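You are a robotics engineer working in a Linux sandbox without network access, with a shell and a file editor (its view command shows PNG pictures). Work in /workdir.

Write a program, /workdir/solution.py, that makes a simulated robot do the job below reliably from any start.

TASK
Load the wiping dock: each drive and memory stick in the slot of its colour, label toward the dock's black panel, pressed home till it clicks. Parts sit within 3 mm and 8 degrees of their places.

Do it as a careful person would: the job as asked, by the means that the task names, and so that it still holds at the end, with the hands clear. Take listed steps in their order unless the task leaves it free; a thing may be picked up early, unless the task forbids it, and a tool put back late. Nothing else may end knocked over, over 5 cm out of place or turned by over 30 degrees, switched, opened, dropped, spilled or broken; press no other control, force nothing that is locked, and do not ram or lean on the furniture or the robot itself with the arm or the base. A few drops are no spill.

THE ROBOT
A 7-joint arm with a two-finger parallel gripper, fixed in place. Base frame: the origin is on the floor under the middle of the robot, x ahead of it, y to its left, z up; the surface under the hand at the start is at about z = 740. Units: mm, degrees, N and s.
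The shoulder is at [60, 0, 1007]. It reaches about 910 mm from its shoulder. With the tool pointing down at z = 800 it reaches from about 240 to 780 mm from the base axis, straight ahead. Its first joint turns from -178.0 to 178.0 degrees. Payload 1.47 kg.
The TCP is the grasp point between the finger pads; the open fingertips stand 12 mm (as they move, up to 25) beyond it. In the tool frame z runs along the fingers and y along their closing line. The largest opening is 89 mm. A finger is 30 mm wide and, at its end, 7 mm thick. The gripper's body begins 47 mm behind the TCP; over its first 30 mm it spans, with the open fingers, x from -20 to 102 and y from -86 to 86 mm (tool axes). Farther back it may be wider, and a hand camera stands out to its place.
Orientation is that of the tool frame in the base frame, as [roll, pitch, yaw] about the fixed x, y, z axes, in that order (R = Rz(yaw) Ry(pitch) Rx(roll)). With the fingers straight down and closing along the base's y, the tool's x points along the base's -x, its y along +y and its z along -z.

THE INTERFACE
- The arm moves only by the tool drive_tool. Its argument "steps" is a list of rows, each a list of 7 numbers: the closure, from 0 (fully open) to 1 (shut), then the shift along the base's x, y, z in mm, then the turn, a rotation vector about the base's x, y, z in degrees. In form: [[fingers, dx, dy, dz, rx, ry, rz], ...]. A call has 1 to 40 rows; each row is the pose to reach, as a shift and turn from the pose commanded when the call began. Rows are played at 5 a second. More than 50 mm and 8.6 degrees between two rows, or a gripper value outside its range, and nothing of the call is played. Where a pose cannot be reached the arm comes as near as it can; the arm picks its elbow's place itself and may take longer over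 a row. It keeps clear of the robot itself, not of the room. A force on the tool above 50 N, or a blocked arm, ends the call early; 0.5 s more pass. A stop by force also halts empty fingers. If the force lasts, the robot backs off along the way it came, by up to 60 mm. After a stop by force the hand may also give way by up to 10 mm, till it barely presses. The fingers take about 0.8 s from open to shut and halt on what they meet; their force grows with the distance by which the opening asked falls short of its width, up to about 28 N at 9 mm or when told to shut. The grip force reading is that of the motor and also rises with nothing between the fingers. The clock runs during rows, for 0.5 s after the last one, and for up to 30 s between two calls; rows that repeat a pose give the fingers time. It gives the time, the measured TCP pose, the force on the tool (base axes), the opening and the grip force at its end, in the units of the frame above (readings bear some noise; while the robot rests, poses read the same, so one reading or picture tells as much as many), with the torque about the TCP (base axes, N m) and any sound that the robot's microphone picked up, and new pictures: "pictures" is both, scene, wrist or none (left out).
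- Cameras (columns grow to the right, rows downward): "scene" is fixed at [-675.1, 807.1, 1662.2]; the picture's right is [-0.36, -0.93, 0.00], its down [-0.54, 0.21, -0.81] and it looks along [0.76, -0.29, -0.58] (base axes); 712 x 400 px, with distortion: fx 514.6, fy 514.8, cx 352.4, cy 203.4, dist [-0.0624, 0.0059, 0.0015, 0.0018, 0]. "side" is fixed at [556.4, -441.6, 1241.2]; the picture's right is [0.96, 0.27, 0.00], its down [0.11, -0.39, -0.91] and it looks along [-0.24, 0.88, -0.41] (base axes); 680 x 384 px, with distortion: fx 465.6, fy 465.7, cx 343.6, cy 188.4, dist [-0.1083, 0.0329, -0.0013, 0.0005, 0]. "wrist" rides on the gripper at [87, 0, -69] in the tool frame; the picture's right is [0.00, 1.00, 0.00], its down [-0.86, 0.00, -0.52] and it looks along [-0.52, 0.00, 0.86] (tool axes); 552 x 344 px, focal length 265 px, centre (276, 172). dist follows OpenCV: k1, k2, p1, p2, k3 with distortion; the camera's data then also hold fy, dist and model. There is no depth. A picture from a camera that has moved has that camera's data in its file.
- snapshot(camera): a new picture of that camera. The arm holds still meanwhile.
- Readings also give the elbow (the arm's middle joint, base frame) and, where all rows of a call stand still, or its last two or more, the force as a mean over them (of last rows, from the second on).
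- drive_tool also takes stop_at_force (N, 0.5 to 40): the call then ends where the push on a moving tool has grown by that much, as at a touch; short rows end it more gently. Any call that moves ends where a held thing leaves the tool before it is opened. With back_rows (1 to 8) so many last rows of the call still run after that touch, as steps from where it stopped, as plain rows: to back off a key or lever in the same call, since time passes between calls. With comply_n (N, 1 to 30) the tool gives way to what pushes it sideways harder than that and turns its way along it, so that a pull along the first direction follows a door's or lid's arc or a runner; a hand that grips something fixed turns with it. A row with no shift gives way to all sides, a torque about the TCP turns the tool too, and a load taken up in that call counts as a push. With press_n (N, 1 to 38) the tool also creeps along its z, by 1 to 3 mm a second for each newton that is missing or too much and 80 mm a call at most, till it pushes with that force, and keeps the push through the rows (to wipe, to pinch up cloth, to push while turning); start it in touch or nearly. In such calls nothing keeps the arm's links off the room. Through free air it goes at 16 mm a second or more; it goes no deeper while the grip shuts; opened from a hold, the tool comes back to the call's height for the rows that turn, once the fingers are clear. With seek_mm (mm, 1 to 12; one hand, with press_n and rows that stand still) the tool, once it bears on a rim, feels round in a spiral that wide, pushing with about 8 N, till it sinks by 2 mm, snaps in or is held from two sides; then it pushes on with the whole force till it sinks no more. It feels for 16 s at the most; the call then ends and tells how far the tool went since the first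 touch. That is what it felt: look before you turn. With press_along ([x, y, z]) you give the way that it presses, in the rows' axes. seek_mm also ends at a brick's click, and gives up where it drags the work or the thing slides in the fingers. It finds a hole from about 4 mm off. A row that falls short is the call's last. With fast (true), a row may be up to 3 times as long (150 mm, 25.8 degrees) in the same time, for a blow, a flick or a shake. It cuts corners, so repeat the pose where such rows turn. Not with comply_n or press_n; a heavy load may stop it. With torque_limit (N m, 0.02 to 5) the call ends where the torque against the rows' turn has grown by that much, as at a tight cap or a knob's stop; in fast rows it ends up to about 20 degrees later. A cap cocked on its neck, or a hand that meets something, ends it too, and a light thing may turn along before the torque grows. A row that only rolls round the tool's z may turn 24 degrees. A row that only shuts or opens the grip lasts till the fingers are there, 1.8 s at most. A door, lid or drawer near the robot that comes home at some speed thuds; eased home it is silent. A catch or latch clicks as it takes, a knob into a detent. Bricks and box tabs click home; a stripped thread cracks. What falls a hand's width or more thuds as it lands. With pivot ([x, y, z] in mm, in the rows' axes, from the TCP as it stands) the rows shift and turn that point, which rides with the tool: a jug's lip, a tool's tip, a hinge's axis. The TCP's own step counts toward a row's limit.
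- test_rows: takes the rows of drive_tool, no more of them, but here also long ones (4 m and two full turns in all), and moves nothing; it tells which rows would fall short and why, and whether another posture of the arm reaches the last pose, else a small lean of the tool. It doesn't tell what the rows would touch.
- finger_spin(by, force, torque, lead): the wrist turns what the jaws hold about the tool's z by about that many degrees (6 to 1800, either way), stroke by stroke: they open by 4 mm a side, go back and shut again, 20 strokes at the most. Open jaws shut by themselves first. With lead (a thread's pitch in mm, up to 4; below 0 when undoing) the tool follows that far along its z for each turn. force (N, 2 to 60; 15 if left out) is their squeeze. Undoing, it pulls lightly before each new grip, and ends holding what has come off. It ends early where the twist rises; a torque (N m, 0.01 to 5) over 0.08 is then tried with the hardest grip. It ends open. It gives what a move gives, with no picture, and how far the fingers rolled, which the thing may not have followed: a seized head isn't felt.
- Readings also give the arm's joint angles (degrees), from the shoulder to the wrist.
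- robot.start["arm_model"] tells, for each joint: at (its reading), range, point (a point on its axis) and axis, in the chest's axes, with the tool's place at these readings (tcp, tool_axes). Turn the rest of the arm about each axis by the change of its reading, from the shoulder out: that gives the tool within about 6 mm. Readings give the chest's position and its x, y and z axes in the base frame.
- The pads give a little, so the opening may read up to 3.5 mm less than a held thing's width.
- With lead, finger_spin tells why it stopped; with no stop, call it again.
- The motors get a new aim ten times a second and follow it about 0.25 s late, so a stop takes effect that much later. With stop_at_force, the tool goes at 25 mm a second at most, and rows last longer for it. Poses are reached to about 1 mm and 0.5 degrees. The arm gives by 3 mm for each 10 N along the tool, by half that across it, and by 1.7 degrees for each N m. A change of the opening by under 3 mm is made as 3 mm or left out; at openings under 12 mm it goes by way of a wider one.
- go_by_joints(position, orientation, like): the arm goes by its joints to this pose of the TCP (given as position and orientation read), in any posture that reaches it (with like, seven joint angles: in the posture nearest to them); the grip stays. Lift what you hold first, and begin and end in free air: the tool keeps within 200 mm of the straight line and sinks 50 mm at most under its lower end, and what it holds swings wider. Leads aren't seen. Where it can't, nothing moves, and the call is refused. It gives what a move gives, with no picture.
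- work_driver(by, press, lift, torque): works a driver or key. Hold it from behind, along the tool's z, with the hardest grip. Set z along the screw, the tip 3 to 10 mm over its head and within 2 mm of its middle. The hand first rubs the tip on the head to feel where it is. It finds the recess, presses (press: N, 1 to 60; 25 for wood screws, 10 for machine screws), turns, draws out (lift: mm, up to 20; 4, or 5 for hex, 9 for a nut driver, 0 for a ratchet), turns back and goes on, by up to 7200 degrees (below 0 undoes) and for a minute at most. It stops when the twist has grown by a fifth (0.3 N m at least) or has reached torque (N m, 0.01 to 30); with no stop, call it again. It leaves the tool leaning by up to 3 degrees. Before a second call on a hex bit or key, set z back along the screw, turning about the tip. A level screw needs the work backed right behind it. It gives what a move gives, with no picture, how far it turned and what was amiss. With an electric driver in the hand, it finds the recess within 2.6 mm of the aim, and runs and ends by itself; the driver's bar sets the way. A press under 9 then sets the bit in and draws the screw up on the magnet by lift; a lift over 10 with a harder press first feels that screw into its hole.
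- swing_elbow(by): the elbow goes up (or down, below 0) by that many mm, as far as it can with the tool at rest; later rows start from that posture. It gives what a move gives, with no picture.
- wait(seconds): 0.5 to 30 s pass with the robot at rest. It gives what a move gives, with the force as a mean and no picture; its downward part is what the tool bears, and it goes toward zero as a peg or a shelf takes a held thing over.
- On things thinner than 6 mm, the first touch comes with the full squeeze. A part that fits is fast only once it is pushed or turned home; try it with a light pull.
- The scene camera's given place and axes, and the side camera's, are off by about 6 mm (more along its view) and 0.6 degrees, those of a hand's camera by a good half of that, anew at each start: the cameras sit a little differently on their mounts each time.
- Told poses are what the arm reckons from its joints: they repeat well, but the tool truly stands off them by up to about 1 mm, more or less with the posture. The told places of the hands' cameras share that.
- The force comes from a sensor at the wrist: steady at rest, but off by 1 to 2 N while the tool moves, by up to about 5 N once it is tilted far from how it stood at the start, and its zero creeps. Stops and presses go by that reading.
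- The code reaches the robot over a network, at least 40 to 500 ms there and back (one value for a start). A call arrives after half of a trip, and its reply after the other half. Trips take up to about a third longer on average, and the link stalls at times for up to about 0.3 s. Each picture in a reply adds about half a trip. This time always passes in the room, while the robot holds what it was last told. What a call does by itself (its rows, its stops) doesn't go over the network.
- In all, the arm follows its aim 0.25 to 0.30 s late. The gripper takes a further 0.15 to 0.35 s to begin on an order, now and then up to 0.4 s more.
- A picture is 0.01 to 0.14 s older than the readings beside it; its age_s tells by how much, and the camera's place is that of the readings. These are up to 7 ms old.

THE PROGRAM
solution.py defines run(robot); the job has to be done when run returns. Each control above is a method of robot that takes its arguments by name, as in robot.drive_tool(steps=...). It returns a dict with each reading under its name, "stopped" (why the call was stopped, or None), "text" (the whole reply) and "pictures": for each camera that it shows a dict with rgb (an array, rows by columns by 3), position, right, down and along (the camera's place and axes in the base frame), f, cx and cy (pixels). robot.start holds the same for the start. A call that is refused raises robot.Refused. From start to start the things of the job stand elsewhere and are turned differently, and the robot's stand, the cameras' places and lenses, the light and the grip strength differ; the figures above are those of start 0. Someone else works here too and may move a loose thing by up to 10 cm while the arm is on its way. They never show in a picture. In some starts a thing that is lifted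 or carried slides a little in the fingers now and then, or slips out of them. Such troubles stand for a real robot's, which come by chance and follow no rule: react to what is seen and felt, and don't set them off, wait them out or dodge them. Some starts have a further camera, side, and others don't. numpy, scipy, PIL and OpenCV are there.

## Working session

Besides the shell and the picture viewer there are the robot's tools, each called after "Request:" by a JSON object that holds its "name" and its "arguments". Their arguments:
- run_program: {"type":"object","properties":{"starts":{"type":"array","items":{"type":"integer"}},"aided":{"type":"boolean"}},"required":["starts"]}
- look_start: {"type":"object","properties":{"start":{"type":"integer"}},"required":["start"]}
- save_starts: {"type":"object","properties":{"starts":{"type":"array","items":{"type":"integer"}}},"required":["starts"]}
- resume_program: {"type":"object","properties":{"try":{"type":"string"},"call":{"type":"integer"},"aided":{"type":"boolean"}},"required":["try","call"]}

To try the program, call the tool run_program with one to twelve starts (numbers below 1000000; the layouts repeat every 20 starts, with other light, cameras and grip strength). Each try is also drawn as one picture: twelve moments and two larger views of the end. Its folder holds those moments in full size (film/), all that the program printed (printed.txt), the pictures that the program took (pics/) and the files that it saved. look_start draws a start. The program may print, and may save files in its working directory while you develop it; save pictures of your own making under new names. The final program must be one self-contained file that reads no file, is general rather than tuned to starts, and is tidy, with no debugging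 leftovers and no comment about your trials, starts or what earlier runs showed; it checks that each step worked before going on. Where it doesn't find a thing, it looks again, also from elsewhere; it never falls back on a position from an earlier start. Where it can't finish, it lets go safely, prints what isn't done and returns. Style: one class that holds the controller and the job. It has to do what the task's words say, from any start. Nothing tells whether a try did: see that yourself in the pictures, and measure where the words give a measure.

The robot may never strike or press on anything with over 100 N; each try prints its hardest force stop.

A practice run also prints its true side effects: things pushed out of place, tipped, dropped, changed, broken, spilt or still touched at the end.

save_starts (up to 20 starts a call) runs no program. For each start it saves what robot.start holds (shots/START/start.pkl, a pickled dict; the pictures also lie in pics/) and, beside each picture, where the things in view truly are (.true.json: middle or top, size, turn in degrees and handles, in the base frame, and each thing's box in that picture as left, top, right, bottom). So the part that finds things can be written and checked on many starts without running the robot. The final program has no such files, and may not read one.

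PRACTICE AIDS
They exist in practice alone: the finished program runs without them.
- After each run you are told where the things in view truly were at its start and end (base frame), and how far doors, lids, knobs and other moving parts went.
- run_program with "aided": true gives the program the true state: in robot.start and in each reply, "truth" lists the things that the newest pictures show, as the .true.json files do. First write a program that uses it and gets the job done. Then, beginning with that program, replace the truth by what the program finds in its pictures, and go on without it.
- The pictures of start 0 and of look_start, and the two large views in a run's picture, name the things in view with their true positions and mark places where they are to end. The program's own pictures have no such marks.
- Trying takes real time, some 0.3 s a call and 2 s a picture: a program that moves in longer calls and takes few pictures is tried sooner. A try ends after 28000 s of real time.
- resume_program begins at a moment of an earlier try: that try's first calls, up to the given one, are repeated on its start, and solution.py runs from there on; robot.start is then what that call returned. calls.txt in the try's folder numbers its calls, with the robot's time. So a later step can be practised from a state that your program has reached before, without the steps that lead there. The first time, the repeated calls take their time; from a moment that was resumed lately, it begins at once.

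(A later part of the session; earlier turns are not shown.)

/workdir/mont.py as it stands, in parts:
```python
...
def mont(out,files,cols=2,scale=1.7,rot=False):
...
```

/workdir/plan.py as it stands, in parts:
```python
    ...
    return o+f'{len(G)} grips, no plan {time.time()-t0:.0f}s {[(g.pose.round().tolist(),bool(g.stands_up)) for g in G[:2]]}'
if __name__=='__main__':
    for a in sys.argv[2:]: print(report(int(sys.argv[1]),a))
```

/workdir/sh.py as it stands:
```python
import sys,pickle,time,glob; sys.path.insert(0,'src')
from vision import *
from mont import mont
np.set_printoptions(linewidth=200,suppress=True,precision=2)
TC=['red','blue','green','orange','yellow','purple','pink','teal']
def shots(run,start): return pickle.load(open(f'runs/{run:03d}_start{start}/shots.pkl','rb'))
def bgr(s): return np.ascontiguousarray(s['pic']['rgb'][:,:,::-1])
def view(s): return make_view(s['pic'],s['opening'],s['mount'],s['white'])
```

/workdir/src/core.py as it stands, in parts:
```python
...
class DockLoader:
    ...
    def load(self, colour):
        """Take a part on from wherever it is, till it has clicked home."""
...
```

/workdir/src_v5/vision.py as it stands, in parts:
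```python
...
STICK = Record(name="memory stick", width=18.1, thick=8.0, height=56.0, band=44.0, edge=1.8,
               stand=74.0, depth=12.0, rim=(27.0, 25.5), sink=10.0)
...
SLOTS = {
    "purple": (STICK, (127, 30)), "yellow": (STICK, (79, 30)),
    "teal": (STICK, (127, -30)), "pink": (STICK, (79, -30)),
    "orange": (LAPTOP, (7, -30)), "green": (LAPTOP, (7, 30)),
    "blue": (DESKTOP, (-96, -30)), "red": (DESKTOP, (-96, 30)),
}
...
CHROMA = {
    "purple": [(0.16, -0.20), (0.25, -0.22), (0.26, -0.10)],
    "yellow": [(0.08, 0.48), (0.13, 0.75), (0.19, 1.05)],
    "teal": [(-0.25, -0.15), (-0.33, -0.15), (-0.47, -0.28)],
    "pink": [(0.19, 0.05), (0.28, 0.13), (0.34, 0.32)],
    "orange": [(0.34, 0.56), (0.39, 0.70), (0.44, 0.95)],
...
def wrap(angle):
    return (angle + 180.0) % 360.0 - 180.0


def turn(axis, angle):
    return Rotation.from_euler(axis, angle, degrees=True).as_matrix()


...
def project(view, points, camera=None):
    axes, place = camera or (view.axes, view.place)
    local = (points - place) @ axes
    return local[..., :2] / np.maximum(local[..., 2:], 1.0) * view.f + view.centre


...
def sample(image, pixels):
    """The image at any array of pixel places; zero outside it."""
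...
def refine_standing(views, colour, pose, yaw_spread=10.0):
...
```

```bash
cd /workdir; cat > margins.py <<'EOF'
import sys,re,glob,numpy as np
for f in sorted(sum((glob.glob(f'runs/{r}_start*/log.txt') for r in sys.argv[1:]),[])):
    T=open(f).read(); L=T.split('\n')
    lab=[abs(float(m)) for m in re.findall(r"label_evidence \[.*?\] (-?[\d.e-]+)",T)]
    held=[float(m) for m in re.findall(r"fit_held .*'score': np.float\d*\(([\d.]+)",T)]
    sd=[float(m) for m in re.findall(r"search_dock.*?, np.float\d*\(([\d.]+)",T)]
    seated=re.findall(r"fit_seated \['(\w+)'\].*?'share': np.float64\(([\d.]+).*?'offset': np.float64\(([\d.]+)",T,re.S)
    F=[float(m) for m in re.findall(r" F \[[-\d.]+, [-\d.]+, ([-\d.]+)\]",T)]
    feel=len({l.split()[0] for l in L if 'feel_foot/measure_grip' in l and 'SNAP' in l})
    print(f[5:-8],'lab',np.sort(lab)[:2].round(2),'held',np.sort(held)[:2],'dock',max(sd or [0]).__round__(2),'feel',feel,'Fmax',max(F),'seat',min([s[1] for s in seated] or [0]),max([s[2] for s in seated] or [0]),'trouble',T.count('TROUBLE'),'press',T.count('press_from_above/press_home/push')>0)
EOF
python margins.py 020
```

```text
020_start42 lab [0.   1.13] held [0.71 0.75] dock 0 feel 3 Fmax 24.3 seat 0.91 2.53 trouble 0 press False
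020_start43 lab [0.   0.77] held [0.63 0.63] dock 0 feel 3 Fmax 24.7 seat 0.86 1.95 trouble 0 press False
020_start44 lab [0.   0.97] held [0.71 0.76] dock 0 feel 0 Fmax 23.2 seat 0.9 1.69 trouble 0 press False
020_start45 lab [1.14 1.24] held [0.72 0.72] dock 0 feel 1 Fmax 23.5 seat 0.79 1.3 trouble 0 press False
020_start46 lab [0. 0.] held [0.72 0.74] dock 0 feel 3 Fmax 26.1 seat 0.92 1.02 trouble 0 press False
020_start47 lab [0.   1.16] held [0.74 0.75] dock 0 feel 0 Fmax 25.0 seat 0.91 0.72 trouble 0 press False
```

Request:
{"name": "run_program", "arguments": {"starts": [48,49,50,51,52,53,54,55,56,57,58,59], "aided": true}}

```text
start 48: the program ran to its end; ended at 851 s after 471 calls; force stops 0; side effects: none; picture: runs/021_start48/film.png
truly, at the start (base frame, mm): wiping dock middle [397.0, 489.0, 771.0], turned -46.0 degrees; desktop drive middle [111.0, 654.0, 823.0], turned 72.0 degrees; desktop drive middle [177.0, 631.0, 823.0], turned -108.0 degrees; laptop drive middle [607.0, 287.0, 800.0], turned -162.0 degrees; laptop drive middle [625.0, 230.0, 800.0], turned 18.0 degrees; memory stick middle [544.0, 188.0, 786.0], turned -162.0 degrees; memory stick middle [516.0, 274.0, 786.0], turned 18.0 degrees; memory stick middle [557.0, 145.0, 786.0], turned 18.0 degrees; memory stick middle [530.0, 231.0, 786.0], turned -162.0 degrees; drive holder middle [144.0, 642.0, 755.0], turned -18.0 degrees; dock leaflet middle [414.0, 768.0, 873.0], turned -47.0 degrees
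truly, at the end (base frame, mm): wiping dock middle [397.0, 489.0, 771.0], turned -46.0 degrees; desktop drive middle [354.0, 578.0, 836.0], turned -46.0 degrees; desktop drive middle [310.0, 537.0, 836.0], turned -46.0 degrees; laptop drive middle [425.0, 504.0, 824.0], turned -46.0 degrees; laptop drive middle [381.0, 462.0, 824.0], turned -46.0 degrees; memory stick middle [474.0, 452.0, 818.0], turned -46.0 degrees; memory stick middle [508.0, 417.0, 818.0], turned -47.0 degrees; memory stick middle [431.0, 410.0, 818.0], turned -47.0 degrees; memory stick middle [464.0, 376.0, 818.0], turned -46.0 degrees; mailer leaflet middle [721.0, 452.0, 873.0], turned 135.0 degrees; stick holder middle [593.0, 230.0, 755.0], turned -72.0 degrees
truly, parts that move: mailer tuck flap turns from 90 (shut) to 0 (open) degrees: -0 at the start, -0 to -0 on the way, -0 at the end; mailer lid turns from 90 (shut) to 0 (open) degrees: -0 at the start, -0 to -0 on the way, -0 at the end
All eight parts clicked home.
t 851.3 calls 471

start 49: the program ran to its end; ended at 816 s after 457 calls; force stops 0; side effects: none; picture: runs/021_start49/film.png
truly, at the start (base frame, mm): wiping dock middle [316.0, 344.0, 771.0], turned -44.0 degrees; desktop drive middle [48.0, 549.0, 823.0], turned 32.0 degrees; desktop drive middle [85.0, 489.0, 823.0], turned -148.0 degrees; laptop drive middle [478.0, 136.0, 800.0], turned -125.0 degrees; laptop drive middle [527.0, 101.0, 800.0], turned 55.0 degrees; memory stick middle [487.0, 19.0, 786.0], turned -125.0 degrees; memory stick middle [413.0, 71.0, 786.0], turned 55.0 degrees; memory stick middle [523.0, -7.0, 786.0], turned 55.0 degrees; memory stick middle [450.0, 45.0, 786.0], turned -125.0 degrees;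 stick holder middle [501.0, 83.0, 755.0], turned -35.0 degrees
truly, at the end (base frame, mm): wiping dock middle [316.0, 344.0, 771.0], turned -44.0 degrees; desktop drive middle [269.0, 432.0, 836.0], turned -44.0 degrees; desktop drive middle [227.0, 389.0, 836.0], turned -44.0 degrees; laptop drive middle [343.0, 360.0, 824.0], turned -44.0 degrees; laptop drive middle [301.0, 317.0, 824.0], turned -44.0 degrees; memory stick middle [395.0, 310.0, 818.0], turned -44.0 degrees; memory stick middle [428.0, 277.0, 818.0], turned -44.0 degrees; memory stick middle [352.0, 267.0, 818.0], turned -44.0 degrees; memory stick middle [387.0, 233.0, 818.0], turned -44.0 degrees; stick holder middle [501.0, 83.0, 755.0], turned -35.0 degrees; mailer leaflet middle [615.0, 346.0, 873.0], turned 135.0 degrees
truly, parts that move: mailer left lid wing turns from 90 (shut) to 0 (open) degrees: 0 at the start, 0 to 0 on the way, 0 at the end; mailer lid turns from 90 (shut) to 0 (open) degrees: -0 at the start, -0 to -0 on the way, -0 at the end; mailer tuck flap turns from 90 (shut) to 0 (open) degrees: -0 at the start, -0 to -0 on the way, -0 at the end
All eight parts clicked home.
t 815.9 calls 457

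start 50: the program ran to its end; ended at 736 s after 457 calls; force stops 0; side effects: none; picture: runs/021_start50/film.png
truly, at the start (base frame, mm): wiping dock middle [393.0, 495.0, 771.0], turned -47.0 degrees; desktop drive middle [115.0, 722.0, 823.0], turned 72.0 degrees; desktop drive middle [182.0, 701.0, 823.0], turned -108.0 degrees; laptop drive middle [596.0, 340.0, 800.0], turned -131.0 degrees; laptop drive middle [641.0, 300.0, 800.0], turned 49.0 degrees; memory stick middle [594.0, 222.0, 786.0], turned -131.0 degrees; memory stick middle [525.0, 281.0, 786.0], turned 49.0 degrees; memory stick middle [628.0, 193.0, 786.0], turned 49.0 degrees; memory stick middle [560.0, 252.0, 786.0], turned -131.0 degrees; stick holder middle [614.0, 284.0, 755.0], turned -41.0 degrees; mailer leaflet middle [721.0, 523.0, 873.0], turned 135.0 degrees
truly, at the end (base frame, mm): wiping dock middle [393.0, 495.0, 771.0], turned -47.0 degrees; desktop drive middle [351.0, 585.0, 836.0], turned -48.0 degrees; desktop drive middle [307.0, 544.0, 836.0], turned -47.0 degrees; laptop drive middle [421.0, 509.0, 824.0], turned -47.0 degrees; laptop drive middle [377.0, 468.0, 824.0], turned -48.0 degrees; memory stick middle [469.0, 456.0, 818.0], turned -48.0 degrees; memory stick middle [502.0, 421.0, 818.0], turned -47.0 degrees; memory stick middle [425.0, 415.0, 818.0], turned -48.0 degrees; memory stick middle [458.0, 380.0, 818.0], turned -48.0 degrees; mailer leaflet middle [721.0, 523.0, 873.0], turned 135.0 degrees; stick holder middle [614.0, 284.0, 755.0], turned -41.0 degrees
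truly, parts that move: mailer tuck flap turns from 90 (shut) to 0 (open) degrees: -0 at the start, -0 to -0 on the way, -0 at the end
All eight parts clicked home.
t 735.9 calls 457

start 51: the program ran to its end; ended at 1096 s after 624 calls; force stops 0; side effects: none; picture: runs/021_start51/film.png
truly, at the start (base frame, mm): wiping dock middle [390.0, 490.0, 771.0], turned -41.0 degrees; desktop drive middle [162.0, 746.0, 823.0], turned 48.0 degrees; desktop drive middle [214.0, 699.0, 823.0], turned -132.0 degrees; laptop drive middle [571.0, 289.0, 800.0], turned -146.0 degrees; laptop drive middle [605.0, 240.0, 800.0], turned 34.0 degrees; memory stick middle [539.0, 177.0, 786.0], turned -146.0 degrees; memory stick middle [488.0, 251.0, 786.0], turned 34.0 degrees; memory stick middle [564.0, 140.0, 786.0], turned 34.0 degrees; memory stick middle [513.0, 214.0, 786.0], turned -146.0 degrees; drive holder middle [188.0, 722.0, 755.0], turned -42.0 degrees; dock leaflet middle [374.0, 806.0, 873.0], turned -47.0 degrees
truly, at the end (base frame, mm): wiping dock middle [390.0, 490.0, 771.0], turned -41.0 degrees; desktop drive middle [337.0, 575.0, 836.0], turned -41.0 degrees; desktop drive middle [298.0, 529.0, 836.0], turned -41.0 degrees; laptop drive middle [415.0, 508.0, 824.0], turned -41.0 degrees; laptop drive middle [377.0, 462.0, 824.0], turned -40.0 degrees; memory stick middle [470.0, 461.0, 818.0], turned -41.0 degrees; memory stick middle [507.0, 430.0, 818.0], turned -40.0 degrees; memory stick middle [431.0, 415.0, 818.0], turned -41.0 degrees; memory stick middle [468.0, 384.0, 818.0], turned -40.0 degrees; stick holder middle [574.0, 231.0, 755.0], turned -56.0 degrees; mailer leaflet middle [685.0, 487.0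, 873.0], turned 135.0 degrees
truly, parts that move: mailer tuck flap turns from 90 (shut) to 0 (open) degrees: -0 at the start, -0 to -0 on the way, -0 at the end
pink: it is not in its slot
pink: it lies where the fingers cannot take it
pink: it lies where the fingers cannot take it
teal: it is not in its slot
teal: it is not in its slot
Not done: teal memory stick, pink memory stick
t 1095.8 calls 624

start 52: the program ran to its end; ended at 828 s after 480 calls; force stops 0; side effects: none; picture: runs/021_start52/film.png
truly, at the start (base frame, mm): wiping dock middle [312.0, 394.0, 771.0], turned 135.0 degrees; desktop drive middle [106.0, 626.0, 823.0], turned 26.0 degrees; desktop drive middle [137.0, 563.0, 823.0], turned -154.0 degrees; laptop drive middle [497.0, 239.0, 800.0], turned -133.0 degrees; laptop drive middle [541.0, 199.0, 800.0], turned 47.0 degrees; memory stick middle [490.0, 122.0, 786.0], turned -133.0 degrees; memory stick middle [424.0, 184.0, 786.0], turned 47.0 degrees; memory stick middle [523.0, 92.0, 786.0], turned 47.0 degrees; memory stick middle [457.0, 153.0, 786.0], turned -133.0 degrees; mailer leaflet middle [615.0, 417.0, 873.0], turned 135.0 degrees; dock leaflet middle [297.0, 727.0, 873.0], turned -50.0 degrees; drive holder middle [122.0, 595.0, 755.0], turned -64.0 degrees; stick holder middle [513.0, 183.0, 755.0], turned -43.0 degrees
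truly, at the end (base frame, mm): wiping dock middle [312.0, 394.0, 771.0], turned 135.0 degrees; desktop drive middle [357.0, 305.0, 836.0], turned 135.0 degrees; desktop drive middle [400.0, 347.0, 836.0], turned 135.0 degrees; laptop drive middle [285.0, 378.0, 824.0], turned 135.0 degrees; laptop drive middle [328.0, 421.0, 824.0], turned 135.0 degrees; memory stick middle [234.0, 430.0, 818.0], turned 134.0 degrees; memory stick middle [201.0, 464.0, 818.0], turned 134.0 degrees; memory stick middle [277.0, 472.0, 818.0], turned 135.0 degrees; memory stick middle [243.0, 506.0, 818.0], turned 135.0 degrees; dock leaflet middle [297.0, 727.0, 873.0], turned -50.0 degrees; mailer leaflet middle [615.0, 417.0, 873.0], turned 135.0 degrees; drive holder middle [122.0, 594.0, 755.0], turned -64.0 degrees; mailer tuck flap middle [568.0, 681.0, 741.0], turned to -0.0 degrees (shut 90.0, open 0.0)
truly, parts that move: mailer tuck flap turns from 90 (shut) to 0 (open) degrees: -0 at the start, -0 to -0 on the way, -0 at the end; mailer right lid wing turns from 90 (shut) to 0 (open) degrees: 0 at the start, 0 to 0 on the way, 0 at the end; mailer lid turns from 90 (shut) to 0 (open) degrees: -0 at the start, -0 to -0 on the way, -0 at the end
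All eight parts clicked home.
t 828.3 calls 480

start 53: the program ran to its end; ended at 789 s after 477 calls; force stops 0; side effects: none; picture: runs/021_start53/film.png
truly, at the start (base frame, mm): wiping dock middle [280.0, 455.0, 771.0], turned -59.0 degrees; desktop drive middle [37.0, 739.0, 823.0], turned 80.0 degrees; desktop drive middle [106.0, 727.0, 823.0], turned -100.0 degrees; laptop drive middle [539.0, 303.0, 800.0], turned -149.0 degrees; laptop drive middle [570.0, 251.0, 800.0], turned 31.0 degrees; memory stick middle [501.0, 192.0, 786.0], turned -149.0 degrees; memory stick middle [454.0, 269.0, 786.0], turned 31.0 degrees; memory stick middle [524.0, 153.0, 786.0], turned 31.0 degrees; memory stick middle [477.0, 231.0, 786.0], turned -149.0 degrees; drive holder middle [71.0, 733.0, 755.0], turned -10.0 degrees
truly, at the end (base frame, mm): wiping dock middle [280.0, 455.0, 771.0], turned -59.0 degrees; desktop drive middle [257.0, 552.0, 836.0], turned -59.0 degrees; desktop drive middle [206.0, 521.0, 836.0], turned -59.0 degrees; laptop drive middle [310.0, 463.0, 824.0], turned -59.0 degrees; laptop drive middle [258.0, 433.0, 824.0], turned -59.0 degrees; memory stick middle [347.0, 402.0, 818.0], turned -59.0 degrees; memory stick middle [371.0, 361.0, 818.0], turned -59.0 degrees; memory stick middle [295.0, 371.0, 818.0], turned -60.0 degrees; memory stick middle [320.0, 330.0, 818.0], turned -59.0 degrees; stick holder middle [539.0, 245.0, 755.0], turned -59.0 degrees
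truly, parts that move: mailer tuck flap turns from 90 (shut) to 0 (open) degrees: -0 at the start, -0 to -0 on the way, -0 at the end
All eight parts clicked home.
t 788.9 calls 477

start 54: the program ran to its end; ended at 800 s after 450 calls; force stops 0; side effects: none; picture: runs/021_start54/film.png
truly, at the start (base frame, mm): wiping dock middle [349.0, 348.0, 771.0], turned -46.0 degrees; desktop drive middle [154.0, 618.0, 823.0], turned 47.0 degrees; desktop drive middle [206.0, 570.0, 823.0], turned -133.0 degrees; laptop drive middle [546.0, 141.0, 800.0], turned -118.0 degrees; laptop drive middle [598.0, 113.0, 800.0], turned 62.0 degrees; memory stick middle [569.0, 26.0, 786.0], turned -118.0 degrees; memory stick middle [490.0, 69.0, 786.0], turned 62.0 degrees; memory stick middle [609.0, 5.0, 786.0], turned 62.0 degrees; memory stick middle [529.0, 48.0, 786.0], turned -118.0 degrees; stick holder middle [575.0, 91.0, 755.0], turned -28.0 degrees; mailer leaflet middle [685.0, 346.0, 873.0], turned 135.0 degrees
truly, at the end (base frame, mm): wiping dock middle [349.0, 348.0, 771.0], turned -46.0 degrees; desktop drive middle [304.0, 437.0, 836.0], turned -46.0 degrees; desktop drive middle [261.0, 395.0, 836.0], turned -46.0 degrees; laptop drive middle [376.0, 363.0, 824.0], turned -46.0 degrees; laptop drive middle [333.0, 321.0, 824.0], turned -46.0 degrees; memory stick middle [426.0, 311.0, 818.0], turned -46.0 degrees; memory stick middle [460.0, 277.0, 818.0], turned -46.0 degrees; memory stick middle [383.0, 269.0, 818.0], turned -46.0 degrees; memory stick middle [416.0, 236.0, 818.0], turned -46.0 degrees; stick holder middle [576.0, 91.0, 755.0], turned -28.0 degrees
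truly, parts that move: mailer tuck flap turns from 90 (shut) to 0 (open) degrees: -0 at the start, -0 to -0 on the way, -0 at the end
All eight parts clicked home.
t 800.2 calls 450

start 55: the program ran to its end; ended at 787 s after 447 calls; force stops 0; side effects: none; picture: runs/021_start55/film.png
truly, at the start (base frame, mm): wiping dock middle [331.0, 368.0, 771.0], turned -51.0 degrees; desktop drive middle [112.0, 622.0, 823.0], turned 44.0 degrees; desktop drive middle [160.0, 571.0, 823.0], turned -136.0 degrees; laptop drive middle [567.0, 195.0, 800.0], turned -149.0 degrees; laptop drive middle [598.0, 144.0, 800.0], turned 31.0 degrees; memory stick middle [529.0, 84.0, 786.0], turned -149.0 degrees; memory stick middle [482.0, 162.0, 786.0], turned 31.0 degrees; memory stick middle [552.0, 46.0, 786.0], turned 31.0 degrees; memory stick middle [506.0, 123.0, 786.0], turned -149.0 degrees; drive holder middle [136.0, 597.0, 755.0], turned -46.0 degrees; dock leaflet middle [317.0, 673.0, 873.0], turned -45.0 degrees
truly, at the end (base frame, mm): wiping dock middle [331.0, 368.0, 771.0], turned -51.0 degrees; desktop drive middle [295.0, 461.0, 836.0], turned -51.0 degrees; desktop drive middle [248.0, 423.0, 836.0], turned -51.0 degrees; laptop drive middle [359.0, 381.0, 824.0], turned -51.0 degrees; laptop drive middle [313.0, 343.0, 824.0], turned -51.0 degrees; memory stick middle [405.0, 324.0, 818.0], turned -51.0 degrees; memory stick middle [434.0, 288.0, 818.0], turned -51.0 degrees; memory stick middle [358.0, 287.0, 818.0], turned -52.0 degrees; memory stick middle [388.0, 250.0, 818.0], turned -51.0 degrees; stick holder middle [567.0, 137.0, 755.0], turned -59.0 degrees
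truly, parts that move: mailer tuck flap turns from 90 (shut) to 0 (open) degrees: -0 at the start, -0 to -0 on the way, -0 at the end
All eight parts clicked home.
t 787.2 calls 447

start 56: the program ran to its end; ended at 1378 s after 840 calls; force stops 0; side effects: none; picture: runs/021_start56/film.png
truly, at the start (base frame, mm): wiping dock middle [290.0, 467.0, 771.0], turned 127.0 degrees; desktop drive middle [96.0, 740.0, 823.0], turned 30.0 degrees; desktop drive middle [131.0, 680.0, 823.0], turned -150.0 degrees; laptop drive middle [516.0, 295.0, 800.0], turned -145.0 degrees; laptop drive middle [551.0, 246.0, 800.0], turned 35.0 degrees; memory stick middle [486.0, 182.0, 786.0], turned -145.0 degrees; memory stick middle [434.0, 255.0, 786.0], turned 35.0 degrees; memory stick middle [512.0, 145.0, 786.0], turned 35.0 degrees; memory stick middle [460.0, 218.0, 786.0], turned -145.0 degrees; stick holder middle [520.0, 237.0, 755.0], turned -55.0 degrees; mailer leaflet middle [650.0, 452.0, 873.0], turned 135.0 degrees
truly, at the end (base frame, mm): wiping dock middle [290.0, 467.0, 771.0], turned 127.0 degrees; desktop drive middle [96.0, 740.0, 823.0], turned 30.0 degrees; desktop drive middle [371.0, 410.0, 836.0], turned 127.0 degrees; laptop drive middle [261.0, 455.0, 824.0], turned 127.0 degrees; laptop drive middle [309.0, 492.0, 824.0], turned 127.0 degrees; memory stick middle [217.0, 512.0, 818.0], turned 127.0 degrees; memory stick middle [188.0, 550.0, 818.0], turned 127.0 degrees; memory stick middle [265.0, 548.0, 818.0], turned 128.0 degrees; memory stick middle [236.0, 587.0, 818.0], turned 127.0 degrees; dock leaflet middle [340.0, 764.0, 873.0], turned -45.0 degrees; drive holder middle [113.0, 710.0, 755.0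], turned -60.0 degrees; mailer leaflet middle [650.0, 452.0, 873.0], turned 135.0 degrees
truly, parts that move: mailer tuck flap turns from 90 (shut) to 0 (open) degrees: -0 at the start, -0 to -0 on the way, -0 at the end; mailer right lid wing turns from 90 (shut) to 0 (open) degrees: 0 at the start, 0 to 0 on the way, 0 at the end
red: it was not found
red: it was not found
red: it was not found
red: it was not found
Not done: red desktop drive
t 1377.7 calls 840

start 57: the program ran to its end; ended at 936 s after 537 calls; force stops 0; side effects: none; picture: runs/021_start57/film.png
truly, at the start (base frame, mm): wiping dock middle [461.0, 395.0, 771.0], turned -52.0 degrees; desktop drive middle [220.0, 610.0, 823.0], turned 51.0 degrees; desktop drive middle [274.0, 566.0, 823.0], turned -129.0 degrees; laptop drive middle [671.0, 199.0, 800.0], turned -130.0 degrees; laptop drive middle [717.0, 161.0, 800.0], turned 50.0 degrees; memory stick middle [672.0, 82.0, 786.0], turned -130.0 degrees; memory stick middle [602.0, 140.0, 786.0], turned 50.0 degrees; memory stick middle [706.0, 53.0, 786.0], turned 50.0 degrees; memory stick middle [637.0, 111.0, 786.0], turned -130.0 degrees
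truly, at the end (base frame, mm): wiping dock middle [461.0, 395.0, 771.0], turned -52.0 degrees; desktop drive middle [426.0, 489.0, 836.0], turned -52.0 degrees; desktop drive middle [379.0, 452.0, 836.0], turned -52.0 degrees; laptop drive middle [489.0, 407.0, 824.0], turned -52.0 degrees; laptop drive middle [442.0, 370.0, 824.0], turned -53.0 degrees; memory stick middle [533.0, 350.0, 818.0], turned -52.0 degrees; memory stick middle [562.0, 312.0, 818.0], turned -53.0 degrees; memory stick middle [485.0, 314.0, 818.0], turned -53.0 degrees; memory stick middle [515.0, 275.0, 818.0], turned -53.0 degrees
truly, parts that move: mailer tuck flap turns from 90 (shut) to 0 (open) degrees: -0 at the start, -0 to -0 on the way, -0 at the end
All eight parts clicked home.
t 935.6 calls 537

start 58: the program ran to its end; ended at 1471 s after 773 calls; force stops 0; side effects: none; picture: runs/021_start58/film.png
truly, at the start (base frame, mm): wiping dock middle [336.0, 468.0, 771.0], turned -48.0 degrees; desktop drive middle [109.0, 727.0, 823.0], turned 31.0 degrees; desktop drive middle [144.0, 667.0, 823.0], turned -149.0 degrees; laptop drive middle [549.0, 279.0, 800.0], turned -127.0 degrees; laptop drive middle [597.0, 243.0, 800.0], turned 53.0 degrees; memory stick middle [555.0, 162.0, 786.0], turned -127.0 degrees; memory stick middle [483.0, 216.0, 786.0], turned 53.0 degrees; memory stick middle [591.0, 135.0, 786.0], turned 53.0 degrees; memory stick middle [519.0, 189.0, 786.0], turned -127.0 degrees; stick holder middle [571.0, 225.0, 755.0], turned -37.0 degrees; mailer leaflet middle [650.0, 452.0, 873.0], turned 135.0 degrees
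truly, at the end (base frame, mm): wiping dock middle [336.0, 468.0, 771.0], turned -48.0 degrees; desktop drive middle [109.0, 727.0, 823.0], turned 31.0 degrees; desktop drive middle [250.0, 520.0, 836.0], turned -48.0 degrees; laptop drive middle [364.0, 482.0, 824.0], turned -48.0 degrees; laptop drive middle [319.0, 443.0, 824.0], turned -48.0 degrees; memory stick middle [411.0, 429.0, 818.0], turned -49.0 degrees; memory stick middle [443.0, 393.0, 818.0], turned -49.0 degrees; memory stick middle [367.0, 388.0, 818.0], turned -48.0 degrees; memory stick middle [398.0, 353.0, 818.0], turned -49.0 degrees; stick holder middle [571.0, 225.0, 755.0], turned -37.0 degrees; mailer leaflet middle [650.0, 452.0, 873.0], turned 135.0 degrees
truly, parts that move: mailer tuck flap turns from 90 (shut) to 0 (open) degrees: -0 at the start, -0 to -0 on the way, -0 at the end
red: it was not found
red: it was not found
red: it was not found
red: it was not found
Not done: red desktop drive
t 1471.2 calls 773

start 59: the program ran to its end; ended at 863 s after 488 calls; force stops 0; side effects: none; picture: runs/021_start59/film.png
truly, at the start (base frame, mm): wiping dock middle [331.0, 535.0, 771.0], turned 146.0 degrees; desktop drive middle [117.0, 738.0, 823.0], turned 55.0 degrees; desktop drive middle [174.0, 697.0, 823.0], turned -125.0 degrees; laptop drive middle [597.0, 375.0, 800.0], turned -144.0 degrees; laptop drive middle [632.0, 326.0, 800.0], turned 36.0 degrees; memory stick middle [568.0, 261.0, 786.0], turned -144.0 degrees; memory stick middle [515.0, 334.0, 786.0], turned 36.0 degrees; memory stick middle [594.0, 225.0, 786.0], turned 36.0 degrees; memory stick middle [541.0, 298.0, 786.0], turned -144.0 degrees; drive holder middle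 [146.0, 717.0, 755.0], turned -35.0 degrees
truly, at the end (base frame, mm): wiping dock middle [331.0, 535.0, 771.0], turned 146.0 degrees; desktop drive middle [393.0, 457.0, 836.0], turned 146.0 degrees; desktop drive middle [427.0, 506.0, 836.0], turned 145.0 degrees; laptop drive middle [308.0, 515.0, 824.0], turned 146.0 degrees; laptop drive middle [342.0, 565.0, 824.0], turned 146.0 degrees; memory stick middle [249.0, 556.0, 818.0], turned 146.0 degrees; memory stick middle [209.0, 583.0, 818.0], turned 146.0 degrees; memory stick middle [282.0, 605.0, 818.0], turned 145.0 degrees; memory stick middle [243.0, 632.0, 818.0], turned 145.0 degrees; dock leaflet middle [356.0, 857.0, 873.0], turned -40.0 degrees; drive holder middle [146.0, 717.0, 755.0], turned -36.0 degrees
truly, parts that move: mailer tuck flap turns from 90 (shut) to 0 (open) degrees: -0 at the start, -0 to -0 on the way, -0 at the end
All eight parts clicked home.
t 863.0 calls 488
```

```bash
cd /workdir; python margins.py 021; for s in 56 58; do grep -n "'red'" runs/021_start$s/log.txt | cut -c1-190 | head -14; done; grep -n "^def find_standing" -B32 -A42 src/vision.py
```

```text
021_start48 lab [0.   1.12] held [0.75 0.75] dock 0 feel 1 Fmax 24.7 seat 0.77 1.33 trouble 0 press False
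021_start49 lab [1.11 1.2 ] held [0.73 0.76] dock 0 feel 0 Fmax 25.7 seat 0.9 1.4 trouble 0 press False
021_start50 lab [0.   1.09] held [0.76 0.78] dock 0 feel 0 Fmax 24.5 seat 0.88 1.19 trouble 0 press False
021_start51 lab [0.   1.08] held [0.64 0.66] dock 0 feel 2 Fmax 24.5 seat 0.0 0.83 trouble 5 press False
021_start52 lab [0.85 1.15] held [0.7  0.71] dock 0 feel 2 Fmax 24.5 seat 0.91 2.32 trouble 0 press False
021_start53 lab [1.09 1.15] held [0.74 0.75] dock 0 feel 2 Fmax 25.6 seat 0.91 0.99 trouble 0 press False
021_start54 lab [0.   1.14] held [0.75 0.77] dock 0 feel 0 Fmax 27.6 seat 0.9 2.2 trouble 0 press False
021_start55 lab [0.  1.1] held [0.75 0.75] dock 0 feel 0 Fmax 22.8 seat 0.93 0.99 trouble 0 press False
021_start56 lab [0. 0.] held [0.71 0.73] dock 0 feel 2 Fmax 34.5 seat 0.91 3.78 trouble 4 press True
021_start57 lab [1.12 1.18] held [0.72 0.73] dock 0 feel 4 Fmax 24.7 seat 0.88 0.98 trouble 0 press False
021_start58 lab [0. 0.] held [0.73 0.74] dock 0 feel 2 Fmax 24.3 seat 0.91 1.53 trouble 4 press False
021_start59 lab [1.   1.14] held [0.71 0.73] dock 0 feel 1 Fmax 23.9 seat 0.88 0.81 trouble 0 press False
33:   > find_standing ['red'] {'pose': array([ 95.29, 740.29, 897.13,  30.76]), 'share': np.float64(0.83), 'fill': np.float64(0.87), 'quality': np.float64(0.72)} 0.3s
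57:   > find_standing ['red'] None 0.1s
522:   > find_standing ['red'] {'pose': array([ 95.01, 739.57, 897.13,  30.54]), 'share': np.float64(0.88), 'fill': np.float64(0.93), 'quality': np.float64(0.82)} 0.4s
523:   > label_evidence ['red'] 0.0 0.0s
529:   > find_standing ['red'] {'pose': array([ 95.03, 739.48, 897.13,  30.44]), 'share': np.float64(0.89), 'fill': np.float64(0.93), 'quality': np.float64(0.82)} 0.3s
530:   > label_evidence ['red'] 0.0 0.0s
536:   > find_standing ['red'] {'pose': array([ 95.17, 739.59, 897.13,  30.54]), 'share': np.float64(0.89), 'fill': np.float64(0.93), 'quality': np.float64(0.83)} 0.2s
537:   > label_evidence ['red'] 0.0 0.0s
545:   > find_standing ['red'] {'pose': array([ 95.23, 740.28, 897.13,  30.78]), 'share': np.float64(0.67), 'fill': np.float64(0.87), 'quality': np.float64(0.58)} 0.3s
552:   > find_standing ['red'] {'pose': array([ 95.23, 739.49, 897.13,  30.54]), 'share': np.float64(0.89), 'fill': np.float64(0.93), 'quality': np.float64(0.83)} 0.2s
553:   > label_evidence ['red'] 0.0 0.0s
559:   > find_standing ['red'] {'pose': array([ 95.13, 739.41, 897.13,  30.56]), 'share': np.float64(0.85), 'fill': np.float64(0.93), 'quality': np.float64(0.79)} 0.2s
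560:   > label_evidence ['red'] 0.0 0.0s
566:   > find_standing ['red'] {'pose': array([ 94.9 , 739.38, 897.13,  30.42]), 'share': np.float64(0.9), 'fill': np.float64(0.93), 'quality': np.float64(0.84)} 0.2s
33:   > find_standing ['red'] {'pose': array([107.6 , 725.31, 897.99,  30.82]), 'share': np.float64(0.88), 'fill': np.float64(0.87), 'quality': np.float64(0.77)} 0.3s
58:   > find_standing ['red'] None 0.0s
496:   > find_standing ['red'] {'pose': array([108.03, 725.73, 897.99,  30.64]), 'share': np.float64(0.96), 'fill': np.float64(0.93), 'quality': np.float64(0.89)} 0.1s
497:   > label_evidence ['red'] 0.0 0.0s
503:   > find_standing ['red'] {'pose': array([107.87, 725.68, 897.99,  30.6 ]), 'share': np.float64(0.95), 'fill': np.float64(0.93), 'quality': np.float64(0.88)} 0.2s
504:   > label_evidence ['red'] 0.0 0.0s
510:   > find_standing ['red'] {'pose': array([108.08, 725.86, 897.99,  30.59]), 'share': np.float64(0.98), 'fill': np.float64(0.93), 'quality': np.float64(0.92)} 0.1s
511:   > label_evidence ['red'] 0.0 0.0s
519:   > find_standing ['red'] {'pose': array([107.82, 725.1 , 897.99,  30.85]), 'share': np.float64(0.84), 'fill': np.float64(0.87), 'quality': np.float64(0.73)} 0.3s
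526:   > find_standing ['red'] {'pose': array([108.14, 725.82, 897.99,  30.68]), 'share': np.float64(0.93), 'fill': np.float64(0.93), 'quality': np.float64(0.87)} 0.2s
527:   > label_evidence ['red'] 0.0 0.0s
533:   > find_standing ['red'] {'pose': array([108.06, 725.83, 897.99,  30.67]), 'share': np.float64(0.95), 'fill': np.float64(0.93), 'quality': np.float64(0.88)} 0.2s
534:   > label_evidence ['red'] 0.0 0.0s
540:   > find_standing ['red'] {'pose': array([108.03, 725.76, 897.99,  30.57]), 'share': np.float64(0.99), 'fill': np.float64(0.93), 'quality': np.float64(0.93)} 0.2s
382-                pixels, trust = strongest_edges(view, outline(view, points, normals, state), normals, reach)
383-                edges.append((view, points[trust > 0.9], normals[trust > 0.9], pixels[trust > 0.9]))
384-                in_view += len(points)
385-        if sum(len(e[1]) for e in edges) < 8:
386-            return start, 0.0
387-        state = least_squares(residuals, state, loss="cauchy", f_scale=max(0.6, reach / 4)).x
388-    return state, (abs(residuals(state)[:-len(state)]) < 1.2).sum() / in_view
389-
390-
391-def standing_scores(views, colour, places, yaw):
392-    """How well a part that stands with its top at each of these places fills its colour."""
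393-    kind = SLOTS[colour][0]
394-    half = np.array([kind.width, kind.thick, 0]) / 2
395-    axes = turn("z", yaw)
396-    top = np.array([[x, y, 0] for x in np.linspace(-0.8, 0.8, 7) for y in (-0.55, 0.55)]) * half
397-    total, weight = np.zeros(len(places)), np.zeros(len(places))
398-    for view in views:
399-        like = likeness(view, colour)
400-        inside = project(view, places[:, None] + top @ axes.T)
401-        seen = sample(view.clear, inside).mean(axis=1)
402-        score = sample(like, inside).sum(axis=1) / len(top) / np.maximum(seen, 0.5)
403-        for side in SIDES:
404-            along = np.cross(UP, side) * half
405-            edge = (side * half + np.array([-0.7, 0, 0.7])[:, None] * along) @ axes.T
406-            facing = ((view.place - places - edge[1]) @ (axes @ side) > 0)[:, None, None]
407-            outside = places[:, None] + edge + 3.5 * (axes @ side) - facing * kind.band * UP
408-            score -= 0.3 * sample(like, project(view, outside)).mean(axis=1)
409-        total += score * seen ** 2
410-        weight += seen ** 2
411-    return total / (weight + 0.15)
412-
413-
414:def find_standing(views, colour, table, near=None, radius=np.inf):
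415-    """The pose of a part that stands in its holder (yaw up to a half turn), or None."""
416-    kind = SLOTS[colour][0]
417-    height = table + kind.stand
418-    places = [np.zeros((0, 3))]
419-    for view in views:
420-        solid = cv2.erode(likeness(view, colour) * view.clear, np.ones((2, 2), np.uint8)) > 0.6
421-        places.append(on_plane(view, np.argwhere(solid)[:, ::-1] - 0.5, height))
422-    cell = 1.5 + kind.thick / 12
423-    places = np.unique(np.round(np.vstack(places) / cell), axis=0) * cell
424-    places[:, 2] = height
425-    places = places[np.linalg.norm(places[:, :2], axis=1) < 900]
426-    if near is not None:
427-        places = places[np.linalg.norm(places[:, :2] - near[:2], axis=1) < radius]
428-    if len(places) == 0:
429-        return None
430-    hits = sum(sample(likeness(view, colour), project(view, places)) for view in views)
431-    sights = sum(sample(view.clear, project(view, places)) for view in views)
432-    places = places[hits >= 0.5 * sights]
433-    if len(places) == 0:
434-        return None
435-    yaws = np.arange(0, 180, 15.0 if kind is STICK else 5.0)
436-    scores = np.array([standing_scores(views, colour, places, yaw) for yaw in yaws])
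437-    best = None
438-    for _ in range(4):
439-        row, column = np.unravel_index(scores.argmax(), scores.shape)
440-        if scores[row, column] < 0.35:
441-            break
442-        found = refine_standing(views, colour, np.array([*places[column], yaws[row]]))
443-        if best is None or found.quality > best.quality:
444-            best = found
445-        scores[:, np.linalg.norm(places - places[column], axis=1) < 15] = 0
446-    return best
447-
448-
449-def refine_standing(views, colour, pose, yaw_spread=10.0):
450-    height = pose[2]
451-    state, share = fit_part(views, colour, lambda s: (turn("z", s[2]), np.array([s[0], s[1], height])),
452-                            pose[[0, 1, 3]], np.array([10.0, 10.0, yaw_spread]))
453-    pose = np.array([state[0], state[1], height, state[2]])
454-    fill = standing_scores(views, colour, pose[None, :3], pose[3])[0]
455-    return Record(pose=pose, share=share, fill=fill, quality=share * max(fill, 0.0))
456-
```

```bash
cd /workdir && sed -n 517,521p runs/021_start56/log.txt | cut -c1-250; sed -n 531,535p runs/021_start56/log.txt | cut -c1-250; grep -B6 "label_evidence \['red'\]" runs/009_start16/log.txt | cut -c1-220 | head -16; cat > sidev.py <<'EOF'
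from sh import *
exec(open('src/core.py').read())
S=shots(int(sys.argv[1]),int(sys.argv[2])); c=sys.argv[3]
ss=[s for s in S if 'locate/side_views' in s['tag'] and s['colour']==c][:6]
for s in ss:
    p=s['stands'][c]; print(((view(s).place-p[:3])@turn('z',p[3])).round(), s['pose'].round())
mont('pics/a.png',[bgr(s) for s in ss[:2]+ss[4:6]],4,0.8)
EOF
python sidev.py 21 56 red
```

```text
423 709.6 work/load_all/_load2/pick/locate/side_views/move 19 [103.7, 629.0, 1045.6] [-179.5, -19.9, 30.3] F [-0.1, -0.4, 0.1] T [0.05, -0.02, 0.03] op 45.6 0.0 J [90, 2, -19, 67]  
424 SNAP 66 work/load_all/_load2/pick/locate/side_views 
425 711.5 work/load_all/_load2/pick/locate/side_views/move 8 [55.2, 709.7, 1045.0] [-179.7, -19.9, 30.5] F [-0.2, -0.2, 0.1] T [0.02, -0.01, 0.04] op 45.6 0.0 J [96, 2, -20, 64]  ['out of reach, approached as far as the arm can: row 4 (row 4: the arm
426 SNAP 67 work/load_all/_load2/pick/locate/side_views 
   > fit_dock [] {'pose': array([288.6 , 467.62, 802.13, 127.44]), 'support': np.int64(223), 'in_view': np.int64(239)} 0.5s
431 718.4 work/load_all/_load2/pick/locate/side_views/move 6 [122.8, 592.7, 1045.6] [179.8, -20.1, 30.5] F [-0.2, -0.3, 0.0] T [0.04, -0.03, 0.02] op 45.6 0.0 J [80, 12, -22, 68]  
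432 SNAP 70 work/load_all/_load2/pick/locate/side_views 
433 720.5 work/load_all/_load2/pick/locate/side_views/move 11 [54.7, 708.6, 1043.8] [180.0, -19.8, 30.5] F [-0.3, 0.0, 0.0] T [0.0, -0.02, 0.03] op 45.6 0.0 J [95, 8, -25, 65]  ['out of reach, approached as far as the arm can: row 5 (row 5: the arm i
434 SNAP 71 work/load_all/_load2/pick/locate/side_views 
   > fit_dock [] {'pose': array([288.92, 467.7 , 802.13, 127.54]), 'support': np.int64(270), 'in_view': np.int64(287)} 0.3s
   > find_standing ['red'] {'pose': array([ 95.92, 740.31, 897.47,  30.36]), 'share': np.float64(0.93), 'fill': np.float64(0.93), 'quality': np.float64(0.86)} 0.3s
380 609.1 work/_load2/pick/locate/move 19 [103.6, 629.0, 1045.2] [-180.0, -19.8, 30.3] F [-0.7, 0.0, 0.0] T [0.0, -0.08, 0.0] op 45.6 0.0 J [76, 21, -28, 72]  
381 SNAP 62 work/_load2/pick/locate 
382 611.2 work/_load2/pick/locate/move 5 [10.0, 683.1, 1045.5] [-179.7, -20.3, 30.6] F [-0.5, -0.1, 0.0] T [0.02, -0.05, 0.02] op 45.6 0.1 J [91, 20, -33, 76]  
383 SNAP 63 work/_load2/pick/locate 
   > find_standing ['red'] {'pose': array([ 96.46, 739.93, 897.47,  30.27]), 'share': np.float64(0.86), 'fill': np.float64(0.93), 'quality': np.float64(0.8)} 0.2s
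   > label_evidence ['red'] 0.33817753 0.0s
--
   > find_standing ['red'] {'pose': array([ 96.46, 739.93, 897.47,  30.27]), 'share': np.float64(0.86), 'fill': np.float64(0.93), 'quality': np.float64(0.8)} 0.3s
412 651.4 work/_load2/pick/locate/move 4 [103.9, 627.5, 1046.0] [179.7, -20.2, 30.6] F [-0.5, 0.2, 0.2] T [-0.04, -0.06, -0.01] op 45.6 0.1 J [79, 18, -26, 71]  
413 SNAP 67 work/_load2/pick/locate 
414 653.4 work/_load2/pick/locate/move 5 [10.8, 683.7, 1044.3] [180.0, -19.7, 30.5] F [-0.5, -0.2, 0.0] T [0.03, -0.05, 0.02] op 45.6 0.0 J [92, 17, -31, 75]  
415 SNAP 68 work/_load2/pick/locate 
   > find_standing ['red'] {'pose': array([ 96.02, 739.66, 897.47,  30.19]), 'share': np.float64(0.83), 'fill': np.float64(0.93), 'quality': np.float64(0.77)} 0.4s
   > label_evidence ['red'] 0.33838966 0.0s
[   8. -104.  243.] [ 104.  629. 1046.   30.   20.    0.]
[  7. -10. 243.] [  55.  710. 1045.   31.   20.    0.]
[   6. -104.  243.] [ 103.  628. 1045.   31.   20.    0.]
[  6.  -9. 242.] [  55.  708. 1044.   31.   20.   -0.]
[   5. -144.  243.] [ 123.  593. 1046.   30.   20.   -0.]
[  6. -10. 241.] [  55.  709. 1044.   30.   20.   -0.]
```

View /workdir/pics/a.png

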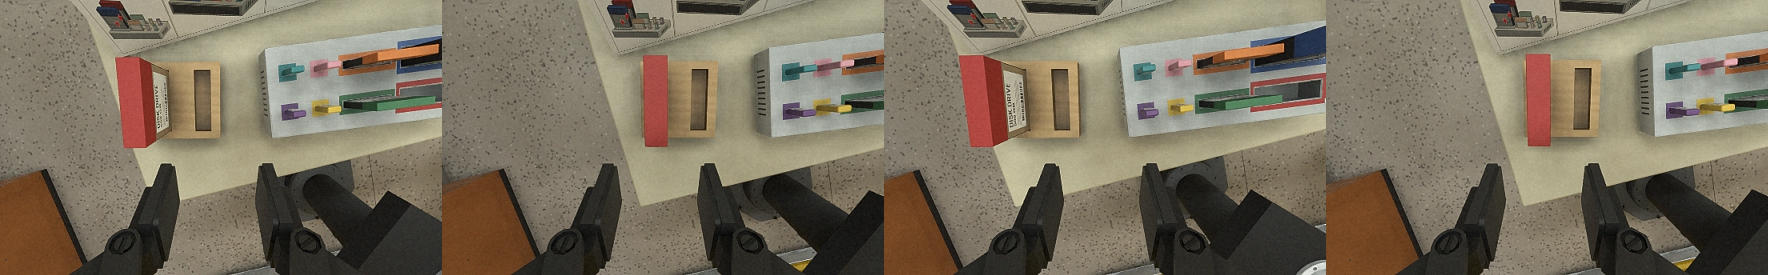

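```bash
cd /workdir && cat > lab2.py <<'EOF'
from sh import *
from multiprocessing import Pool
exec(open('src/core.py').read())
def pale(view,colour,axes,origin,side):
    kind=SLOTS[colour][0]
    def patch(image,across,down):
        points=[[sign*x*kind.width,side*kind.thick/2,-z] for sign in(-1,1) for x in np.linspace(*across,5) for z in np.linspace(*down,9)]
        px=project(view,points@axes.T+origin); return sample(image,px[sample(view.clear,px)>0.99])
    if kind is STICK:
        l=patch(view.rgb,(0.03,0.27),(11,31)); p=patch(view.chroma,(0.03,0.27),(11,31)); t=sample(view.rgb,project(view,np.array([[x,0,0] for x in(-4,0,4)])@axes.T+origin))
        if min(len(l),len(p))<30: return None
        hue=np.array(CHROMA[colour][0]); return np.log(np.percentile(l.min(axis=1),70)+4)-np.median(p@hue)/(hue@hue), np.log(np.percentile(l.min(axis=1),70)+4)-np.log(t.min(axis=1).mean()+4), np.median(p@hue)/(hue@hue)
    l=patch(view.light,(0.27,0.37),(kind.band+5,1.8*kind.band)); p=patch(view.light,(0.1,0.37),(0.35*kind.band,0.8*kind.band))
    if min(len(l),len(p))<30: return None
    return np.log(np.median(l)/np.median(p)),np.log(np.median(l)),0
def one(f):
    S=pickle.load(open(f,'rb')); out=[]; fin=S[-1].get('stands',{})
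    for a,b in zip(S,S[1:]):
        if 'locate' in a['tag'] and 'survey' not in a['tag'] and a['tag']==b['tag'] and a['colour']==b['colour'] and a['colour'] in fin:
            c=a['colour']; V=[view(a),view(b)]; r=refine_standing(V,c,fin[c]); p=r.pose
            T=[t for s in(a,b) for t in s['truth'] or [] if t['name']==SLOTS[c][0].name and np.linalg.norm(np.array(t['centre'][:2])-p[:2])<6 and t['tilt']<3]
            if r.share<0.5 or not T: continue
            p[3]+=180*(abs(wrap(p[3]-T[0]['yaw']))>90); axes=turn('z',p[3])
            for v in V:
                off=(v.place-p[:3])@axes[:,1]; x=pale(v,c,axes,p[:3],np.sign(off))
                if x and abs(off)>35: out.append((c,off<0,abs(off),*x))
    return out
if __name__=='__main__':
    F=[f for f in sorted(glob.glob('runs/0[12]*/shots.pkl')+glob.glob('runs/009*/shots.pkl'))]
    R=sum(Pool(2).map(one,F),[]); pickle.dump(R,open('lab2.pkl','wb'))
    for c in SLOTS:
        for lab in(True,False):
            A=np.array([r[2:] for r in R if r[0]==c and r[1]==lab and r[2]>70])
            print(c,lab,len(A),*[np.percentile(A[:,i],[0,2,98,100]).round(2) for i in (1,2,3)])
EOF
time OMP_NUM_THREADS=1 python lab2.py
```

```text
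purple True 61 [4.8  4.81 5.22 5.32] [-0.13 -0.1   0.34  0.36] [-0.24 -0.21 -0.07 -0.04]
purple False 51 [3.5  3.51 3.93 4.07] [-0.64 -0.41 -0.2  -0.13] [0.21 0.36 0.59 0.65]
yellow True 75 [3.63 3.78 4.52 4.55] [-0.21 -0.16  0.27  0.34] [0.21 0.25 0.48 0.49]
yellow False 89 [1.81 1.92 2.5  2.58] [-0.97 -0.96 -0.5  -0.46] [1.6  1.63 1.8  1.81]
teal True 46 [4.74 4.81 5.27 5.38] [0.14 0.16 0.49 0.49] [-0.42 -0.42 -0.21 -0.2 ]
teal False 57 [3.21 3.24 4.   4.28] [-0.55 -0.51 -0.07 -0.05] [0.15 0.28 0.78 0.78]
pink True 47 [4.15 4.18 4.84 5.08] [-0.3  -0.29 -0.02 -0.01] [0.34 0.38 0.59 0.64]
pink False 47 [2.29 2.42 3.08 3.1 ] [-0.84 -0.74 -0.47 -0.45] [1.63 1.63 1.84 1.9 ]
orange True 47 [0.08 0.09 0.13 0.13] [-0.11 -0.09  0.12  0.14] [0. 0. 0. 0.]
orange False 47 [-1.3  -1.3  -1.08 -1.07] [-1.88 -1.8  -1.36 -1.28] [0. 0. 0. 0.]
green True 47 [0.63 0.63 0.74 0.76] [-0.52 -0.47 -0.22 -0.21] [0. 0. 0. 0.]
green False 47 [-0.79 -0.79 -0.58 -0.52] [-1.75 -1.73 -1.31 -1.3 ] [0. 0. 0. 0.]
blue True 37 [0.56 0.57 0.81 0.81] [-0.7  -0.66 -0.33 -0.24] [0. 0. 0. 0.]
blue False 47 [-0.91 -0.9  -0.71 -0.69] [-1.54 -1.53 -1.27 -1.26] [0. 0. 0. 0.]
red True 203 [0.05 0.33 0.37 0.39] [-0.58 -0.14  0.06  0.13] [0. 0. 0. 0.]
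red False 37 [-0.82 -0.81 -0.72 -0.72] [-1.6  -1.57 -1.31 -1.31] [0. 0. 0. 0.]
real	0m40.181s
user	1m4.655s
sys	0m5.549s
```

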